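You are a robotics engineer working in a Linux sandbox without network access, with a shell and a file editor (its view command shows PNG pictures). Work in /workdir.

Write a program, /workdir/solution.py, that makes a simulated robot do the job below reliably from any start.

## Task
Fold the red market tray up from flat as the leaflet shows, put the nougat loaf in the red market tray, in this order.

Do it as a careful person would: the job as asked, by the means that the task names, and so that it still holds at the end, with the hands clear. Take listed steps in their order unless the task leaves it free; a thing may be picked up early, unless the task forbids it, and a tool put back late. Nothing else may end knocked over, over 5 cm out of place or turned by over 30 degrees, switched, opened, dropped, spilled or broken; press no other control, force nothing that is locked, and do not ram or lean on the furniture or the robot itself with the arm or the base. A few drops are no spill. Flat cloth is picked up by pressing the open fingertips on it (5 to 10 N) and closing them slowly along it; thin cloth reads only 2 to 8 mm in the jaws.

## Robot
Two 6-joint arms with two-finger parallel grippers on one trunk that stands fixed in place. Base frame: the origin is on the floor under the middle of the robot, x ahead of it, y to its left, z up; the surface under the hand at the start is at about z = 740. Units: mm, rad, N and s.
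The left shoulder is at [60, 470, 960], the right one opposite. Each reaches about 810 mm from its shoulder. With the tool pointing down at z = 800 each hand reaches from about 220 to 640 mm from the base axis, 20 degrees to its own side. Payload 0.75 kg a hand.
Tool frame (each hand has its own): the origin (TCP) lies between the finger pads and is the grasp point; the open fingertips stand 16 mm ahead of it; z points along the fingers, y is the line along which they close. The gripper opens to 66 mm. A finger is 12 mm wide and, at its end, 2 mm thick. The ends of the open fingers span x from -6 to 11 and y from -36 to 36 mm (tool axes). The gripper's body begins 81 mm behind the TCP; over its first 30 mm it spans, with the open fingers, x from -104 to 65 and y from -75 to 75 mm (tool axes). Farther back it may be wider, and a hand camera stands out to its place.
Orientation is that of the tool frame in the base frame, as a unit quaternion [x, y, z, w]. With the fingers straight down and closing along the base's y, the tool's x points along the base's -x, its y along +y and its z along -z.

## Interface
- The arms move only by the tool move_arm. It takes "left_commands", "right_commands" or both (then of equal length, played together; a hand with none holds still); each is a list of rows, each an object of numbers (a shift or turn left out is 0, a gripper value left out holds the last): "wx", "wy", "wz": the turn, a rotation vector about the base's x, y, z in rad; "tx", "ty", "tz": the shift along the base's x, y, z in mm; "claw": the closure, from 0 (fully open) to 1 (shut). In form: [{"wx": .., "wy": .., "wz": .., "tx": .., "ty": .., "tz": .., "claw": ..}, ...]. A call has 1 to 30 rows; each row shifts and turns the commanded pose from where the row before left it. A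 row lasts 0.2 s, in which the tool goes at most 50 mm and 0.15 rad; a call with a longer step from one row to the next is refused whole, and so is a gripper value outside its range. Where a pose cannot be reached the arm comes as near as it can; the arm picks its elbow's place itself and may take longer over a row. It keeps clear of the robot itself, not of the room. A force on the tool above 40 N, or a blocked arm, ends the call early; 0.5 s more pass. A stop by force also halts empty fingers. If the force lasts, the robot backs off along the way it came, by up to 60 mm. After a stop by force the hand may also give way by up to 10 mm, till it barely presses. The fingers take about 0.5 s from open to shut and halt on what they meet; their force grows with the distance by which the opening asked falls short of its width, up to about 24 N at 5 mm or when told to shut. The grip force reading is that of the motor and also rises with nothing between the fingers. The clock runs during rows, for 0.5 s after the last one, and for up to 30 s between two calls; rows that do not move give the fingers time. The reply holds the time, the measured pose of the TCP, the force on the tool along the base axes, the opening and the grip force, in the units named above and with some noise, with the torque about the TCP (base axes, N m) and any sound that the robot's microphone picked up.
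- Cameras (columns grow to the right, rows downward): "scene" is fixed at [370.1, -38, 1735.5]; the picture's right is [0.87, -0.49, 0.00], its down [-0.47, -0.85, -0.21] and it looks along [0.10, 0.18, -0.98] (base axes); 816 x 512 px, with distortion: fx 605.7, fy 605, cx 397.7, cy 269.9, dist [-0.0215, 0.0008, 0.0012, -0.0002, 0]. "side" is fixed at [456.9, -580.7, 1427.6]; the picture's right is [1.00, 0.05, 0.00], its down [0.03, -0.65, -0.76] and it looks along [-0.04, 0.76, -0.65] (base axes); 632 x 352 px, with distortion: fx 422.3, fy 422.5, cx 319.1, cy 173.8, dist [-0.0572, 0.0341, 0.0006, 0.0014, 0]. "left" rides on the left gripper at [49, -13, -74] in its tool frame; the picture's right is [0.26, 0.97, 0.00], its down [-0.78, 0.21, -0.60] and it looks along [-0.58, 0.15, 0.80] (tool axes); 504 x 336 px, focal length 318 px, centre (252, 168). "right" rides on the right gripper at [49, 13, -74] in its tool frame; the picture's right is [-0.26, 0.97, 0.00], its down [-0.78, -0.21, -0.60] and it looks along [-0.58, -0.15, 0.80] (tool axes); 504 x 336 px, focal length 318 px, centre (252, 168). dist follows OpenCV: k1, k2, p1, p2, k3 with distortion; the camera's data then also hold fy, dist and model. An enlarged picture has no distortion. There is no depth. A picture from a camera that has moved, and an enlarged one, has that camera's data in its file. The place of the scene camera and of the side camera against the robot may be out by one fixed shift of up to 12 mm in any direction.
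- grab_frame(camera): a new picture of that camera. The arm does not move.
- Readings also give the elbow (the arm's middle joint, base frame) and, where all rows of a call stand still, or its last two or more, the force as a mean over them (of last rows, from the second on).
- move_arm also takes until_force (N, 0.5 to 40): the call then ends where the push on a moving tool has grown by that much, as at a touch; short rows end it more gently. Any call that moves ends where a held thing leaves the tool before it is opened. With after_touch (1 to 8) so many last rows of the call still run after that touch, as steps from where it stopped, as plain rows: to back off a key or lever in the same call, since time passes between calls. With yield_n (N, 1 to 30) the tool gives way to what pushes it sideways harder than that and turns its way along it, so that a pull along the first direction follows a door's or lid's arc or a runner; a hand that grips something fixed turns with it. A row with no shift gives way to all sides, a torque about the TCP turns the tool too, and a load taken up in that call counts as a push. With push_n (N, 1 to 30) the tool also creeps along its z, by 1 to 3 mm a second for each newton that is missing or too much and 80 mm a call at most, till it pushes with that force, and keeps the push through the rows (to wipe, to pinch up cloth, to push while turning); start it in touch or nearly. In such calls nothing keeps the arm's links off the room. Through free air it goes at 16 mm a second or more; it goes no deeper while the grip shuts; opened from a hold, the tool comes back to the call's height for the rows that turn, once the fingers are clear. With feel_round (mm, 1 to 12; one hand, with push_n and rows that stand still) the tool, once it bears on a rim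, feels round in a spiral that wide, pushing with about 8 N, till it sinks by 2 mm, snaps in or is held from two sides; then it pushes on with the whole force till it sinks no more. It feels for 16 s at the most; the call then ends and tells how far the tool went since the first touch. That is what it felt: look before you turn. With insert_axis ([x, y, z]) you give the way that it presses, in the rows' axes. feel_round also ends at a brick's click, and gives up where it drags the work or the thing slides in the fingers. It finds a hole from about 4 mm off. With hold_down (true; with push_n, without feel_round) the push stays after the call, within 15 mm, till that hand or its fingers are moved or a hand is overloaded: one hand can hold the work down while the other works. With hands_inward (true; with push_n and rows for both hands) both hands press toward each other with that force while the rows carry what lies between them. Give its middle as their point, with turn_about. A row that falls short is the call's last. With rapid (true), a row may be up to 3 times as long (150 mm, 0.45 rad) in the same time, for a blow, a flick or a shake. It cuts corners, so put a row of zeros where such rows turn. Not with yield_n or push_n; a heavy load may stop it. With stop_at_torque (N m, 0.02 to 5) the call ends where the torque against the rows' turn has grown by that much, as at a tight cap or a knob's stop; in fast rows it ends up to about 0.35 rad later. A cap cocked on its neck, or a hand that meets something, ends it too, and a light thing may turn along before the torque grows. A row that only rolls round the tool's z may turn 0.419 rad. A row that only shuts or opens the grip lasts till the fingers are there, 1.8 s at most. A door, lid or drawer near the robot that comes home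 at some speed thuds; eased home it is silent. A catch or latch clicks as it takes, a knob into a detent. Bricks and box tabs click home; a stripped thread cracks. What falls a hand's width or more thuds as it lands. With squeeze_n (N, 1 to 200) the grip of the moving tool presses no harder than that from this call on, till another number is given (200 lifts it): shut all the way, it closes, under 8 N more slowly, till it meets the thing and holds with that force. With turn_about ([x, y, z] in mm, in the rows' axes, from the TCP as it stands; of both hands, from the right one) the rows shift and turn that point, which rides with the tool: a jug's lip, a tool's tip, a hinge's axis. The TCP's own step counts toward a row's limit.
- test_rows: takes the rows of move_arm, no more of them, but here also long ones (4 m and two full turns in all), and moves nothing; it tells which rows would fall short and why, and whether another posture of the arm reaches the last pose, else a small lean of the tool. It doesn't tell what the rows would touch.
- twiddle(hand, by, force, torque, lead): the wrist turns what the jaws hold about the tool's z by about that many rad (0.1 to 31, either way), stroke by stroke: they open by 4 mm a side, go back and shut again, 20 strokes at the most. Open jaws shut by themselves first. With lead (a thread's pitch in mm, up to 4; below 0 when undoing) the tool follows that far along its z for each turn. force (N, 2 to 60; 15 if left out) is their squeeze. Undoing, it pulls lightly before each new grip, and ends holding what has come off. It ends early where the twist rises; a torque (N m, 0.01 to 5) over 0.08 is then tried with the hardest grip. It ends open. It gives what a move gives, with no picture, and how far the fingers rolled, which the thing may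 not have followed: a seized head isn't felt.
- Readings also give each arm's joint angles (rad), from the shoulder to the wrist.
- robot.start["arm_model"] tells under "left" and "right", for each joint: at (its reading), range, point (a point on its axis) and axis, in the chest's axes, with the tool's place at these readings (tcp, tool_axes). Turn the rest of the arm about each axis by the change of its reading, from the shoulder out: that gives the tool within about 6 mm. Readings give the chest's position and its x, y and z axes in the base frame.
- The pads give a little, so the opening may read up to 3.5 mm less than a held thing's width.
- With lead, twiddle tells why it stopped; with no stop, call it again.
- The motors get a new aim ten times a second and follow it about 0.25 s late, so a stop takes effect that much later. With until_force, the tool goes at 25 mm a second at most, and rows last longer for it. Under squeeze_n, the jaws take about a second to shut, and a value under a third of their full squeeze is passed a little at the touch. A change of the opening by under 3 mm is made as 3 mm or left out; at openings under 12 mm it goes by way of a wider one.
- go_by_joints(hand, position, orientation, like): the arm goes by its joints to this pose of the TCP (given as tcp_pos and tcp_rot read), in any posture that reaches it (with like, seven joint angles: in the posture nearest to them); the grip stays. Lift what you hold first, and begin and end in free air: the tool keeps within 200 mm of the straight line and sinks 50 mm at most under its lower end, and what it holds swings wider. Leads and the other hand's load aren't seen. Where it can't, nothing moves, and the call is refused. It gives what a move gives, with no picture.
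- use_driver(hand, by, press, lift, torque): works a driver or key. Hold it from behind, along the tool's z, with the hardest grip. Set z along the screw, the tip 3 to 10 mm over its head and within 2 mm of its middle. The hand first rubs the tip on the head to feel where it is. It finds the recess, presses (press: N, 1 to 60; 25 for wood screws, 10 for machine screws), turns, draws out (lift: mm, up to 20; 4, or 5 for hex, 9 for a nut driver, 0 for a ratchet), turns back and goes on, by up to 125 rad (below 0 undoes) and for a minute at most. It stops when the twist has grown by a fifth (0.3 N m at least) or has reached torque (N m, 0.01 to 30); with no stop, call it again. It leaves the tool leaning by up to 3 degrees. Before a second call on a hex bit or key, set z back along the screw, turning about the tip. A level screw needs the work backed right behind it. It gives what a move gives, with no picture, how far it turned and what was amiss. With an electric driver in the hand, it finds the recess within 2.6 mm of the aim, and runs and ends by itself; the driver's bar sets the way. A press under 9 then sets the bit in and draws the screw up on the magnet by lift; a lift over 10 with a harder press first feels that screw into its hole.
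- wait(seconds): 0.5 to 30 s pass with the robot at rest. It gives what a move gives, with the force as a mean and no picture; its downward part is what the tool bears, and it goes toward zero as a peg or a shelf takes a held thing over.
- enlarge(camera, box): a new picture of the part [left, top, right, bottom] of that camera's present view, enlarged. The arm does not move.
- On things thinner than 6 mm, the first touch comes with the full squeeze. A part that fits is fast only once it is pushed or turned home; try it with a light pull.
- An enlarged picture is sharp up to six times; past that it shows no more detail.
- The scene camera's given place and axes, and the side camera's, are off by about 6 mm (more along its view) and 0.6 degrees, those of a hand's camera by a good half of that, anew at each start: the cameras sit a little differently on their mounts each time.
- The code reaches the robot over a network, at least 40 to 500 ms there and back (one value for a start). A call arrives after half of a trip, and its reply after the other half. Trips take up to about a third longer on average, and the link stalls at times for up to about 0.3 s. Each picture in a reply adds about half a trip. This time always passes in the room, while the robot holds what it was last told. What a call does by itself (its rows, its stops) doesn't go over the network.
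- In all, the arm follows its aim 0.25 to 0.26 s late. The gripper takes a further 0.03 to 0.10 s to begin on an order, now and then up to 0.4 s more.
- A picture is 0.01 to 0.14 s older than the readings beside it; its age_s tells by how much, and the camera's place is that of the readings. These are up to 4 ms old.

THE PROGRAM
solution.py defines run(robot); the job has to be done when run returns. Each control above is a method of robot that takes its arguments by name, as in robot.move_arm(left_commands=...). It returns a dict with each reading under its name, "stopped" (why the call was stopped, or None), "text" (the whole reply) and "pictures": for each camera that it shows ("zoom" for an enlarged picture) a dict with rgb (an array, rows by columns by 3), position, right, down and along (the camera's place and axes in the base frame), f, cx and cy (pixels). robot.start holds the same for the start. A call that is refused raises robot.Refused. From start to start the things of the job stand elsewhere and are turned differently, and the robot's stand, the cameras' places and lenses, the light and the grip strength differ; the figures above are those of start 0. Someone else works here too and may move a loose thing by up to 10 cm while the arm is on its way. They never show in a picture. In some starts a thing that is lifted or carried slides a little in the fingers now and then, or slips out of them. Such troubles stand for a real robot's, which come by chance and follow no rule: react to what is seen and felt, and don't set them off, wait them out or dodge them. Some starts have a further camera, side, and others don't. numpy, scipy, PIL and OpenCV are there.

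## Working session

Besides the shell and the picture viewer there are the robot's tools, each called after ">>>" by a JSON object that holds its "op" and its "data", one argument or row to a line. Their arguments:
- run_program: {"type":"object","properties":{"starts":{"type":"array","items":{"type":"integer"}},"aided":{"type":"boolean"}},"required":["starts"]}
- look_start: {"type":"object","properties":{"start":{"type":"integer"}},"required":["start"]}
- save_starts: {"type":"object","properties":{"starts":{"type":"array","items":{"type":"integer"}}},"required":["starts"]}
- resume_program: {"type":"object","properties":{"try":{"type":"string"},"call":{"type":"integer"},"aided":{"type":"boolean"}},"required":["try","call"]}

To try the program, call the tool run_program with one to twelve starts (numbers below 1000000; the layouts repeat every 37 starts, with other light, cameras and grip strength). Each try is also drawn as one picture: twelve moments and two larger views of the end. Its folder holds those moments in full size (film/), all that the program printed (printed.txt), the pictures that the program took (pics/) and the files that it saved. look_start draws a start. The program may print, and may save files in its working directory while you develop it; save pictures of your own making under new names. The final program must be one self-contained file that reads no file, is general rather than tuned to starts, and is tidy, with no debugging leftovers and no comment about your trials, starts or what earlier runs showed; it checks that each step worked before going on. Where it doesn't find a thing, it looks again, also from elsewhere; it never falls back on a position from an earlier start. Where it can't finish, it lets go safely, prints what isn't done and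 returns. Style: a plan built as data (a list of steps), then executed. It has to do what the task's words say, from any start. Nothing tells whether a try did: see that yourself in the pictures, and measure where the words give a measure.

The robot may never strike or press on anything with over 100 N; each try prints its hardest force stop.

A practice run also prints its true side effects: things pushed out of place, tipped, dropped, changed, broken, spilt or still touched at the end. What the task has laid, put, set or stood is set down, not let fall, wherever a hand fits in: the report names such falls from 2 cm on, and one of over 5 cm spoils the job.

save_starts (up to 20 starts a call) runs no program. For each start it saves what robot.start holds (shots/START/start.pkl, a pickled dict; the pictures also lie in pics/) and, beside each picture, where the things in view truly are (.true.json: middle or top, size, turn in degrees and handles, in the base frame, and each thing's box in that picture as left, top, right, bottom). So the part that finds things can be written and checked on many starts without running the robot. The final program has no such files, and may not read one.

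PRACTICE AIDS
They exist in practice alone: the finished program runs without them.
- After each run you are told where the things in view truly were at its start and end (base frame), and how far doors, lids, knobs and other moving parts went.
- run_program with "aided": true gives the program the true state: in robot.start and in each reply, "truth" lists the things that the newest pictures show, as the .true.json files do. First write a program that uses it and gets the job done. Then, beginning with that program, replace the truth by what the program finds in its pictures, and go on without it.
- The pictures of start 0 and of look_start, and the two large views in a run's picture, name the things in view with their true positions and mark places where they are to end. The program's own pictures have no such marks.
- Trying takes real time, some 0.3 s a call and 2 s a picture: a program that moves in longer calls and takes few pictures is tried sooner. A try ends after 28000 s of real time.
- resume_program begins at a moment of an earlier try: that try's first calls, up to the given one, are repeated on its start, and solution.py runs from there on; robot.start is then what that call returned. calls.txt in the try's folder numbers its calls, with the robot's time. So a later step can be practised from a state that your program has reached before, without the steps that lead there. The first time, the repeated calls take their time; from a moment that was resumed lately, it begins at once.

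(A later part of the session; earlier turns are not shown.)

```bash
cd /workdir && ls . src dev | head -120 && wc -l src/*.py && cat src/a_core.py
```

```text
.:
dev
pics
runs
shots
solution.py
src
start0

dev:
C
L
a.png
an1.py
an2.py
b.png
base.py
dbg.py
e1.py
e10.py
e11.py
e12.py
e13.py
e14.py
e15.py
e16.py
e17.py
e18.py
e19.py
e2.py
e20.py
e21.py
e22.py
e23.py
e24.py
e25.py
e26.py
e27.py
e28.py
e29.py
e3.py
e30.py
e4.py
e5.py
e6.py
e7.py
e8.py
e9.py
fit1.py
fit2.py
flap.py
kin.py
lib0.py
lib1.py
lib2.py
mk.py
mont.py
pnp.py
reach.py
rect.py
s0.png
s1.png
s2.png
sheet.py
src_old
t1.py
t2.py
t3.py
t4.py
top.py
v1.py

src:
a_core.py
b_vision.py
c_skills.py
d_fold.py
  304 src/a_core.py
  268 src/b_vision.py
   56 src/c_skills.py
  242 src/d_fold.py
  870 total
"""Fold the red market tray up from flat and put the nougat loaf into it.

Lengths are in mm, forces in N and angles in degrees (joint angles in rad).
A pose is a 4 x 4 matrix.
"""
from collections import namedtuple

import cv2
import numpy as np
from scipy.ndimage import map_coordinates
from scipy.optimize import least_squares
from scipy.spatial.transform import Rotation

TABLE = 740.0
HANDS = ("left", "right")


class Failed(Exception):
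    """A step could not be done."""


# ---------------------------------------------------------------- poses

def vec(*values):
    return np.array(values, float)


def shift(x=0.0, y=0.0, z=0.0):
    pose = np.eye(4)
    pose[:3, 3] = x, y, z
    return pose


def turn(rotvec):
    pose = np.eye(4)
    pose[:3, :3] = cv2.Rodrigues(np.array(rotvec, float))[0]
    return pose


def rot_x(degrees):
    return turn([np.radians(degrees), 0, 0])


def rot_y(degrees):
    return turn([0, np.radians(degrees), 0])


def rot_z(degrees):
    return turn([0, 0, np.radians(degrees)])


def inverse(pose):
    return np.linalg.inv(pose)


def carry(pose, points):
    return np.asarray(points, float) @ pose[:3, :3].T + pose[:3, 3]


def difference(to, start):
    """Shift and rotation vector, in base axes, that lead from one pose to another."""
    rotvec = Rotation.from_matrix(to[:3, :3] @ start[:3, :3].T).as_rotvec()
    return np.r_[to[:3, 3] - start[:3, 3], rotvec]


def displaced(pose, step):
    """The pose after a shift and a turn about its own origin, both in base axes."""
    moved = turn(step[3:]) @ pose
    moved[:3, 3] = pose[:3, 3] + step[:3]
    return moved


def wrap(degrees, period=360):
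    return (degrees + period / 2) % period - period / 2


DOWN = np.diag([-1.0, 1.0, -1.0, 1.0])      # fingers straight down, closing along y
TIP = vec(0, 0, 16)                         # between the fingertips, in the tool frame
WRIST = vec(0, 0, -200)                     # where the wrist's axes meet
OPEN = 66.0
# Corners of the gripper's body in the tool frame: its rail and the cameras on either side.
BODY = np.array([(x, side * y, z) for x, y in ((15, 75), (-15, 75), (65, 22), (-104, 25))
                 for side in (1, -1) for z in (-81, -115)], float)
GIVE = vec(40, 40, 8, 0.12, 0.12, 0.12)     # the most that a command may lead the tool by
PLATFORM = (190.0, 835.0)                   # front edge and top of the robot's own platform
BACK = 590.0                                # the hands keep this side of the table's back part


# ---------------------------------------------------------------- arms

# A waypoint: the pose of the working point of the tool, the force that it is to exert
# there (base axes) and the opening of the jaws.
Way = namedtuple("Way", "pose force opening", defaults=(None, None))


class Arm:
    """Kinematics of one arm, with the give and the friction of its joints."""

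    JOINTS = [0, 1, 3, 4, 5, 6]
    STIFFNESS = vec(43, 265, 227, 10.4, 37, 10.4)               # N m / rad
    DEAD_BAND = vec(1.9, 12.4, 6.8, 3.8, 2.9, 3.2) / 1000       # rad

    def __init__(self, name, start):
        model = start["arm_model"][name]
        chest = np.round(start["chest position"])
        self.name = name
        self.side = 1 if name == "left" else -1
        self.home = np.array(model["at"])[self.JOINTS]
        self.limits = np.array(model["range"])[self.JOINTS]
        self.points = np.array(model["point"])[self.JOINTS] + chest
        self.axes = np.array(model["axis"], float)[self.JOINTS]
        self.axes /= np.linalg.norm(self.axes, axis=1)[:, None]
        self.home_tool = shift(*(model["tcp"] + chest)) @ turn(
            Rotation.from_matrix(np.transpose(model["tool_axes"])).as_rotvec())
        self.zero = np.zeros(6)         # what the joint readings are off by
        self.slack = np.zeros(6)        # the side of its dead band that each joint is on
        self.read(start)
        self.mount = inverse(self.reading) @ camera_pose(start["pictures"][name])
        self.command = shift(*self.reading[:3, 3] + vec(0, 0, 7)) @ DOWN
        self.aim = self.tool

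    def read(self, reply):
        rotvec = Rotation.from_quat(reply[self.name + "_tcp_rot"]).as_rotvec()
        self.reading = shift(*reply[self.name + "_tcp_pos"]) @ turn(rotvec)
        self.angles = self.solve(self.reading, np.array(reply[self.name + "_joint angles"])[self.JOINTS])
        self.force = np.array(reply[self.name + "_ft_force"])
        self.moment = np.array(reply[self.name + "_moment"])
        self.opening = reply[self.name + "_grip_width"]

    @property
    def tool(self):
        """Where the tool truly is."""
        return self.forward(self.angles + self.zero)[0]

    def forward(self, angles):
        """The tool's pose, and a point on and the direction of each joint's axis."""
        pose, points, axes = np.eye(4), [], []
        for point, axis, angle in zip(self.points, self.axes, angles - self.home):
            points.append(carry(pose, point))
            axes.append(pose[:3, :3] @ axis)
            pose = pose @ shift(*point) @ turn(axis * angle) @ shift(*-point)
        return pose @ self.home_tool, np.array(points), np.array(axes)

    def solve(self, pose, angles):
        for _ in range(40):
            tool, points, axes = self.forward(angles)
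            error = difference(pose, tool)
            if np.abs(error[:3]).max() < 0.01 and np.abs(error[3:]).max() < 5e-5:
                break
            jacobian = np.c_[np.cross(axes, tool[:3, 3] - points), axes].T
            step = np.linalg.lstsq(jacobian, error, rcond=None)[0]
            angles = angles + step * min(1, 0.3 / np.abs(step).max())
        return angles

    def posture(self, tool):
        """The joint angles for a pose, with the elbow up and the wrist bent forward."""
        x, y, _ = carry(tool, WRIST) - self.points[1]
        angles = vec(-np.arctan2(y, x), 0.3, 1.3, 0, 1.3, 0)
        upright = self.forward(angles)[0]
        upright[:3, 3] += carry(tool, WRIST) - carry(upright, WRIST)
        angles = self.solve(upright, angles)
        now, _, axes = self.forward(np.r_[angles[:3], 0, 0, 0])
        basis = np.transpose([axes[3], axes[4], np.cross(axes[3], axes[4])])
        angles[3:] = Rotation.from_matrix(basis.T @ tool[:3, :3] @ now[:3, :3].T @ basis).as_euler("XYX")
        return self.solve(tool, angles)

    def strain(self, pose):
        """How awkward it is to have the fingertips at a pose: up to 1 will do."""
        tool = pose @ shift(*-TIP)
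        stretch = self.stretch(tool)
        if stretch > 585:
            return stretch / 400
        roll, bend, spin = np.abs(self.posture(tool)[3:])
        x, _, z = carry(tool, BODY).T
        return max((stretch - 480) / 85, (360 - stretch) / 120, (1 - bend) / 0.65, (bend - 1.6) / 0.5,
                   (roll - 1) / 1.0, (spin - 1.8) / 1.1, (TABLE + 40 - z.min()) / 32,
                   (70 - np.maximum(x - PLATFORM[0], z - PLATFORM[1]).min()) / 50,
                   ((x - 0.2 * (z - TABLE)).max() - BACK + 70) / 65)

    def stretch(self, tool):
        """Distance of the wrist from the shoulder; the arm is straight at about 600."""
        return np.linalg.norm(carry(tool, WRIST) - self.points[1])

    def command_for(self, angles, force, point):
        """The pose to command so that the joints rest at these angles and exert the force."""
        tool, points, axes = self.forward(angles)
        loads = [((points[2] + points[4]) / 2, vec(0, 0, 10.0), 3),
                 (points[4] + 0.45 * (tool[:3, 3] - points[4]), vec(0, 0, 1.57), 6)]
        if force is not None:
            loads.append((carry(tool, point), force, 6))
        torque = np.zeros(6)
        for place, load, n in loads:
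            torque[:n] += np.sum(np.cross(place - points[:n], load) * axes[:n], axis=1) / 1000
        aim = angles - self.zero + self.DEAD_BAND * self.slack + torque / self.STIFFNESS
        return self.forward(aim)[0]

    def plan(self, ways, point, step):
        """Commanded poses and openings, row by row, that take the working point along the ways."""
        angles = self.solve(self.aim, self.angles + self.zero)
        here, rows = self.aim @ shift(*point), []
        for way in ways:
            whole = difference(way.pose, here)
            count = int(np.ceil(max(np.linalg.norm(whole[:3]) / step, np.linalg.norm(whole[3:]) / 0.11, 1)))
            for i in range(1, count + 1):
                self.aim = displaced(here, whole * i / count) @ shift(*-point)
                before, angles = angles, self.solve(self.aim, angles)
                self.slack = np.clip(self.slack + (angles - before) / 0.001, -1, 1)
                if way.force is not None and way.force[2] < 0:
                    self.slack[1] = 1
                rows.append((self.command_for(angles, way.force, point), way.opening))
            here = way.pose
        return rows

    def row(self, command, opening):
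        step = difference(command, self.command)
        step[:3] *= min(1, 49 / (np.linalg.norm(step[:3]) + 1e-9))
        step[3:] *= min(1, 0.149 / (np.linalg.norm(step[3:]) + 1e-9))
        self.command = displaced(self.command, step)
        row = dict(zip(("tx", "ty", "tz", "wx", "wy", "wz"), map(float, step)))
        if opening is not None:
            row["claw"] = float(np.clip(1 - opening / OPEN, 0, 1))
        return row


class Rig:
    """Both arms and the cameras."""

    def __init__(self, robot):
        self.robot = robot
        self.arms = {name: Arm(name, robot.start) for name in HANDS}
        self.left, self.right = self.arms.values()
        self.scene_error = np.zeros(6)
        self.reply = robot.start

    def take(self, reply):
        self.reply = reply
        if "left_tcp_pos" in reply:
            for arm in self.arms.values():
                arm.read(reply)
        return reply

    def move(self, paths, point=TIP, step=30, rest=0, free=False, **options):
        """Lead the arms along their ways. A free move touches nothing, so it shows what the command is off by."""
        rows = {}
        for arm, ways in paths.items():
            if free:
                arm.aim = arm.tool
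            rows[arm] = arm.plan(ways, np.asarray(point, float), step)
        count = max(map(len, rows.values())) + rest + free
        for first in range(0, count, 30):
            commands = {arm.name + "_commands": [arm.row(*planned[min(i, len(planned) - 1)])
                                                 for i in range(first, min(count, first + 30))]
                        for arm, planned in rows.items()}
            if self.take(self.robot.move_arm(**commands, **options))["stopped"]:
                for arm in paths:
                    arm.command, arm.aim = arm.reading, arm.tool
                return False
        if free:
            for arm in paths:
                miss = difference(arm.tool, arm.aim)
                far = np.linalg.norm(miss[:3]) > 8 or np.linalg.norm(miss[3:]) > 0.04
                arm.command = displaced(arm.command, miss * (1 if far else 0.7))
        return True

    def follow(self, arm, ways, tries=2, within=3.0):
        """Lead the fingertips along ways that meet resistance, making up for the arm's give."""
        bias = np.zeros(6)
        for way in ways:
            for _ in range(tries + 1):
                if self.move({arm: [way._replace(pose=displaced(way.pose, bias))]}, step=15):
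                    miss = difference(way.pose, arm.tool @ shift(*TIP))
                    bias = np.clip(bias + 0.6 * miss, -GIVE, GIVE)
                    yield way, miss
                    if np.linalg.norm(miss[:3]) < within:
                        break

    def travel(self, goals, opening=None, **options):
        """Take the fingertips to these poses through free air, joint by joint."""
        paths = {}
        for arm, pose in goals.items():
            start, end = arm.angles + arm.zero, arm.posture(pose @ shift(*-TIP))
            sweep = np.abs(end - start) @ vec(11, 11, 9, 7, 7, 7)
            paths[arm] = [Way(arm.forward(angles)[0] @ shift(*TIP), opening=opening)
                          for angles in np.linspace(start, end, int(sweep / 1.5) + 2)[1:]]
        return self.move(paths, step=40, free=True, **options)

    def hand_view(self, arm):
        picture = self.take(self.robot.grab_frame(camera=arm.name))["pictures"][arm.name]
        return View(picture, arm.tool @ arm.mount)

    def scene_view(self, centre=None, radius=None):
        """The whole scene without distortion, or the part of it round a place."""
        camera = self.robot.start["pictures"]["scene"]
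        height, width = camera["rgb"].shape[:2]
        box = [0, 0, width, height]
        if centre is not None:
            x, y, z = carry(inverse(camera_pose(camera)), centre)
            half = min(radius * camera["f"] / z, height / 2) * vec(width / height, 1)
            middle = np.clip(vec(camera["cx"], camera["cy"]) + camera["f"] * vec(x, y) / z,
                             half, vec(width, height) - half)
            box = [int(v) for v in (*(middle - half), *(middle + half))]
        picture = self.take(self.robot.enlarge(camera="scene", box=box))["pictures"]["zoom"]
        return View(picture, displaced(camera_pose(picture), self.scene_error))
```

```bash
cd /workdir && cat src/b_vision.py src/c_skills.py
```

```text
# ---------------------------------------------------------------- pictures

def camera_pose(picture):
    axes = np.transpose([picture["right"], picture["down"], picture["along"]])
    return shift(*picture["position"]) @ turn(Rotation.from_matrix(axes).as_rotvec())


class View:
    """A picture without distortion, its camera, and what is card and what is table in it."""

    def __init__(self, picture, pose):
        self.pose = pose
        self.focal = picture["f"]
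        self.centre = vec(picture["cx"], picture["cy"]) - 0.5
        self.rgb = picture["rgb"].astype(np.float32)
        red, green, blue = np.moveaxis(self.rgb, 2, 0)
        self.redness = red - (green + blue) / 2
        self.card = self.redness > 0.35 * red + 8
        self.light = green / np.percentile(green[~self.card], 80)

    def project(self, points, pose=None):
        local = carry(inverse(self.pose if pose is None else pose), points)
        return self.centre + self.focal * local[..., :2] / np.maximum(local[..., 2:], 1)

    def sample(self, image, pixels):
        return map_coordinates(image, [pixels[..., 1], pixels[..., 0]], order=1, cval=np.nan)


# ---------------------------------------------------------------- the tray

# The tray's frame lies on the table under the middle of the floor, x along the tray.
CARD = 2.0                          # thickness
HALF_LENGTH, HALF_WIDTH = 90.5, 52.0
HEIGHT = 47.0
EAR_CREASE, TOP_CREASE, INNER_CREASE, FLAP_END = 88.5, 137.5, 142.0, 188.1

Panel = namedtuple("Panel", "parent crease outward corners")


def blank_panels():
    """The panels of the flat blank. Ends are numbered by the sign of x, sides by that of y."""
    def mirrored(half):
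        return [(x, y) for x, y in half] + [(x, -y) for x, y in reversed(half)]

    panels = {"floor": Panel(None, None, None, np.array(mirrored([(-90.5, 52), (90.5, 52)])))}
    for side in (1, -1):
        corners = np.array([(-88.7, 52), (88.7, 52), (88.7, 99.1), (-88.7, 99.1)]) * (1, side)
        panels["wall", side] = Panel("floor", vec(0, side * HALF_WIDTH, 1), vec(0, side, 0), corners)
        for end in (1, -1):
            corners = np.array([(88.5, 54), (133.4, 54), (136.4, 57), (136.4, 81.5), (111, 96), (88.5, 97.5)])
            panels["ear", end, side] = Panel(("wall", side), vec(end * EAR_CREASE, 0, 1), vec(end, 0, 0),
                                             corners * (end, side))
    for end in (1, -1):
        parent = "floor"
        for name, half in (("outer", [(HALF_LENGTH, 53), (138.5, 53)]),
                           ("top", [(TOP_CREASE, 50), (INNER_CREASE, 49.8)]),
                           ("inner", [(INNER_CREASE, 49.8), (FLAP_END, 46.8)])):
            panels[name, end] = Panel(parent, vec(end * half[0][0], 0, 1), vec(end, 0, 0),
                                      np.array(mirrored(half)) * (end, 1))
            parent = name, end
    return panels


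def rim_samples(corners, spacing=4.0):
    """Points along the edges of a panel, on its two faces, and the direction of the edge."""
    points, directions = [], []
    for a, b in zip(corners, np.roll(corners, -1, axis=0)):
        length = np.linalg.norm(b - a)
        for t in np.arange(3, length - 2, spacing) / length:
            x, y = a + (b - a) * t
            if not (abs(x) > FLAP_END - 0.1 and 15 < abs(y) < 40):      # the tabs stand out here
                points.append([(x, y, 0.1), (x, y, CARD - 0.1)])
                directions.append((*(b - a) / length, 0))
    return np.array(points), np.array(directions)


PANELS = blank_panels()
CREASES = [name for name in PANELS if name != "floor"]
RIMS = {name: rim_samples(panel.corners) for name, panel in PANELS.items()}


class Tray:
    """Where the tray is and how far each crease is folded: x, y, yaw and the crease angles."""

    def __init__(self, values):
        self.values = np.array(values, float)

    def __getitem__(self, crease):
        return self.values[3 + CREASES.index(crease)]

    def __setitem__(self, crease, angle):
        self.values[3 + CREASES.index(crease)] = angle

    @property
    def pose(self):
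        x, y, yaw = self.values[:3]
        return shift(x, y, TABLE) @ rot_z(yaw)

    def placed(self):
        """For each panel, the pose that takes its points from the flat blank to the base frame."""
        poses = {"floor": self.pose}
        for name, angle in zip(CREASES, self.values[3:]):
            parent, crease, outward, _ = PANELS[name]
            fold = turn(vec(outward[1], -outward[0], 0) * np.radians(angle))
            poses[name] = poses[parent] @ shift(*crease) @ fold @ shift(*-crease)
        return poses

    def folded(self, angles):
        """The tray with some of its creases at other angles."""
        return Tray([*self.values[:3], *(angles.get(name, self[name]) for name in CREASES)])

    def crease(self, name, along=0.0):
        """A frame on a crease, so far along the tray's x or y: its y points to the parent panel."""
        parent, point, outward, _ = PANELS[name]
        point = point + along * np.abs(outward[[1, 0, 2]])
        return self.placed()[parent] @ shift(*point) @ rot_z(np.degrees(np.arctan2(outward[0], -outward[1])))

    def rim(self):
        poses = self.placed()
        return (np.concatenate([carry(poses[name], RIMS[name][0]) for name in PANELS]),
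                np.concatenate([RIMS[name][1] @ poses[name][:3, :3].T for name in PANELS]))

    def silhouette(self, project, shape):
        mask = np.zeros(shape, np.uint8)
        for name, pose in self.placed().items():
            corners = [(x, y, z) for x, y in PANELS[name].corners for z in (0, CARD)]
            pixels = np.clip(project(carry(pose, corners)), -4000, 4000)
            cv2.fillConvexPoly(mask, cv2.convexHull(np.int32(pixels * 8)), 1, shift=3)
        return mask


def match_outline(view, pose, tray, reach):
    """Pair points on the tray's outline with the card's edge, looked for within reach pixels."""
    points, directions = tray.rim()
    pixels = view.project(points, pose)
    along = view.project(points[:, 0] + directions, pose) - pixels[:, 0]
    normals = along[:, ::-1] * (1, -1) / (np.linalg.norm(along, axis=1)[:, None] + 1e-9)
    mask = tray.silhouette(lambda p: view.project(p, pose), view.card.shape).astype(np.float32)
    middle, half = pixels.mean(axis=1), np.abs(np.sum((pixels[:, 1] - pixels[:, 0]) * normals, axis=1)) / 2
    ahead, behind = (view.sample(mask, middle + normals * sign * (half + 3)[:, None]) for sign in (1, -1))
    normals *= np.where(ahead < 0.1, 1, -1)[:, None]
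    index = np.flatnonzero((ahead < 0.1) & (behind > 0.9) | (behind < 0.1) & (ahead > 0.9))
    normals = normals[index]
    face = np.argmax(np.sum(pixels[index] * normals[:, None], axis=2), axis=1)
    pixels = pixels[index, face]

    steps = np.arange(-reach - 4, reach + 7)
    lines = pixels[:, None] + normals[:, None] * steps[:, None]
    redness, light = view.sample(view.redness, lines), view.sample(view.light, lines)
    card = view.sample(view.card.astype(np.float32), lines)
    i = np.arange(3, len(steps) - 6)
    level = (redness[:, i - 3] + redness[:, i + 4]) / 2
    edge = ((redness[:, i] >= level) & (redness[:, i + 1] < level) & (card[:, i - 3] > 0.9)
            & (redness[:, i + 4] < 0.35 * redness[:, i - 3]) & (light[:, i + 5] > 0.55))
    offsets = np.where(edge, steps[i] + (redness[:, i] - level) / (redness[:, i] - redness[:, i + 1] + 1e-6), 1e3)
    offsets = offsets[np.arange(len(index)), np.abs(offsets).argmin(axis=1)]
    found = np.abs(offsets) <= reach
    return index[found], face[found], normals[found], (pixels + normals * offsets[:, None])[found]


Fit = namedtuple("Fit", "tray camera covariance count")


def fit_outline(views, tray, doubt, camera_doubt=(0, 0), reaches=(20, 12, 8, 5, 3, 3)):
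    """Fit the tray's values, and a step of the camera, to the card's edges in the views.

    The doubts are the standard deviations of the first guess; 0 keeps a value as it is."""
    doubt = np.r_[doubt, np.repeat(camera_doubt, 3)]
    free = np.flatnonzero(doubt)

    def unpack(x):
        change = np.zeros(len(doubt))
        change[free] = x * doubt[free]
        return Tray(tray.values + change[:-6]), change[-6:]

    def misses(x):
        model, step = unpack(x)
        points = model.rim()[0]
        return np.concatenate([np.sum((view.project(points[index, face], displaced(view.pose, step)) - edge) * normals, 1)
                               for view, (index, face, normals, edge) in zip(views, pairs)])

    x = np.zeros(len(free))
    for reach in reaches:
        model, step = unpack(x)
        pairs = [match_outline(view, displaced(view.pose, step), model, reach) for view in views]
        scale, miss = max(0.5, reach / 6), misses(x)
        jacobian = np.transpose([(misses(x + 1e-3 * unit) - miss) / 1e-3 for unit in np.eye(len(x))])
        for _ in range(4):
            weight = 0.25 / (scale ** 2 + miss ** 2)
            information = jacobian.T @ (jacobian * weight[:, None]) + np.eye(len(x))
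            change = -np.linalg.solve(information, jacobian.T @ (weight * miss) + x)
            x, miss = x + change, miss + jacobian @ change
    covariance = np.zeros((len(doubt), len(doubt)))
    covariance[np.ix_(free, free)] = np.linalg.inv(information) * np.outer(doubt[free], doubt[free])
    return Fit(*unpack(x), covariance, int(np.sum(np.abs(miss) < 1)))


def search_tray(view, tray, yaws, cell=4.0):
    """The place and yaw at which the tray, folded as it is, covers the red in the view best."""
    xs, ys = np.arange(50, 850, cell), np.arange(-500, 650, cell)
    grid = np.stack([*np.meshgrid(xs, ys, indexing="ij"), np.full((len(xs), len(ys)), TABLE)], axis=2)
    evidence = np.where(view.card, 1, -1.0 * (view.light > 0.55)).astype(np.float32)
    evidence = np.nan_to_num(view.sample(evidence, view.project(grid)))
    eye, half = view.pose[:3, 3], int(210 / cell)

    def shadow(points):
        """Where points appear on the table, in cells from the corner of the template."""
        on_table = eye + (points - eye) * (TABLE - eye[2]) / (points[:, 2:] - eye[2])
        return (on_table[:, :2] - tray.values[:2])[:, ::-1] / cell + half

    best = []
    for yaw in yaws:
        template = Tray([*tray.values[:2], yaw, *tray.values[3:]]).silhouette(shadow, (2 * half + 1,) * 2)
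        score = cv2.filter2D(evidence, -1, template / np.float32(template.sum()), borderType=cv2.BORDER_CONSTANT)
        i, j = np.unravel_index(score.argmax(), score.shape)
        best.append((score[i, j], xs[i], ys[j], yaw))
    score, *place = max(best)
    return Tray([*place, *tray.values[3:]]), score


def doubts(place=0.0, yaw=0.0, creases=0.0, **_):
    return np.r_[place, place, yaw, np.broadcast_to(creases, len(CREASES))]


# ---------------------------------------------------------------- calibration

Sight = namedtuple("Sight", "arm angles camera weight")


def sight_of(arm, view, blank):
    """The pose of a hand's camera against the flat blank, or None where too little of it shows."""
    fit = fit_outline([view], blank, doubts(), (15, 0.07), (60, 45, 30, 20, 12, 8, 5, 3, 3))
    if fit.count < 50:
        return None
    floor = np.diag(vec(0.2, 0.2, 0.2, 0.001, 0.001, 0.001) ** 2)
    weight = np.linalg.cholesky(np.linalg.inv(fit.covariance[-6:, -6:] / 4 + floor)).T
    return Sight(arm, arm.angles, inverse(blank.pose) @ displaced(view.pose, fit.camera), weight @ np.kron(np.eye(2), blank.pose[:3, :3]))


def calibrate(arms, mounts, groups):
    """Fit joint zeros, camera mounts and the blank's place to groups of (blank, sights of it)."""
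    doubt = np.r_[np.tile(np.r_[np.radians(vec(1, 1, 1, 2, 2, 2)), 5, 5, 5, [0.007] * 3], len(arms)),
                  np.tile([15, 15, 2], len(groups))]

    def unpack(x):
        x = x * doubt
        hands = {arm: (x[12 * i:12 * i + 6], displaced(mounts[arm], x[12 * i + 6:12 * i + 12]))
                 for i, arm in enumerate(arms)}
        return hands, [blank.values[:3] + change for (blank, _), change in zip(groups, x[12 * len(arms):].reshape(-1, 3))]

    def misses(x):
        hands, places = unpack(x)
        found = [x]
        for (_, sights), place in zip(groups, places):
            to_blank = inverse(Tray(place).pose)
            for arm, angles, camera, weight in sights:
                zero, mount = hands[arm]
                found.append(weight @ difference(to_blank @ arm.forward(angles + zero)[0] @ mount, camera))
        return np.concatenate(found)

    result = least_squares(misses, np.zeros(len(doubt)), loss="soft_l1", f_scale=2.5, max_nfev=15)
    hands, places = unpack(result.x)
    for arm in arms:
        arm.zero, arm.mount = hands[arm]
        arm.aim = arm.tool
    return places, np.sqrt(np.mean(result.fun[len(doubt):] ** 2))


# ---------------------------------------------------------------- the job

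PARK = {1: shift(300, 430, 960) @ DOWN, -1: shift(300, -430, 960) @ DOWN}
COMFORT = 560.0         # the farthest that a wrist goes from its shoulder


def downward(newtons):
    return vec(0, 0, -newtons)


class Job:
    def __init__(self, robot):
        self.rig = Rig(robot)
        self.left, self.right = self.rig.left, self.rig.right
        self.mounts = {arm: arm.mount for arm in self.rig.arms.values()}
        self.sights = []
        self.tray = Tray([400, 100] + [0] * (1 + len(CREASES)))

    def park(self, *arms):
        self.rig.move({arm: [Way(PARK[arm.side], opening=OPEN)] for arm in arms}, point=(0, 0, 0), step=40, free=True)

    def find_blank(self):
        view = self.rig.scene_view()
        self.tray, score = search_tray(view, self.tray, np.arange(0, 180, 4))
        self.tray = fit_outline([view], self.tray, doubts(10, 4), reaches=(8, 5, 3, 3)).tray

    def viewpoints(self, arm):
        """Varied poses of the tool from which the hand's camera sees the blank."""
        centre = self.tray.pose[:3, 3]
        towards = centre - arm.points[1]
        bearing = np.degrees(np.arctan2(towards[1], towards[0]))
        for yaw, roll, pitch in ((0, 0, 0), (65, -10, 15), (35, 25, -5), (0, 0, 28), (-35, -25, -5), (-70, 15, 15)):
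            for share in (1, 0.8, 0.6, 0.4):
                tool = rot_z(bearing + arm.side * yaw * share) @ rot_x(arm.side * roll) @ rot_y(pitch * share - 25 * (1 - share)) @ DOWN
                camera = tool @ arm.mount
                tool[:3, 3] = centre - carry(camera, vec(0, -0.1, 1) * 290)
                if arm.stretch(tool) < COMFORT and tool[2, 3] > TABLE + 80 and tool[0, 3] > 220:
                    yield tool
                    break

    def calibrate(self):
        sights = []
        for arm in (self.left, self.right):
            for tool in self.viewpoints(arm):
                self.rig.move({arm: [Way(tool)]}, point=(0, 0, 0), step=40, free=True)
                sights.append(sight_of(arm, self.rig.hand_view(arm), self.tray))
            self.park(arm)
        self.sights.append((self.tray, [sight for sight in sights if sight]))
        places, misfit = calibrate([self.left, self.right], self.mounts, self.sights)
        self.tray = Tray([*places[-1], *self.tray.values[3:]])
        self.park(self.left, self.right)
        view = self.rig.scene_view(self.tray.pose[:3, 3], 230)
        self.rig.scene_error += fit_outline([view], self.tray, doubts(), (10, 0.01), (60, 40, 20, 12, 8, 5, 3)).camera
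        return misfit
```

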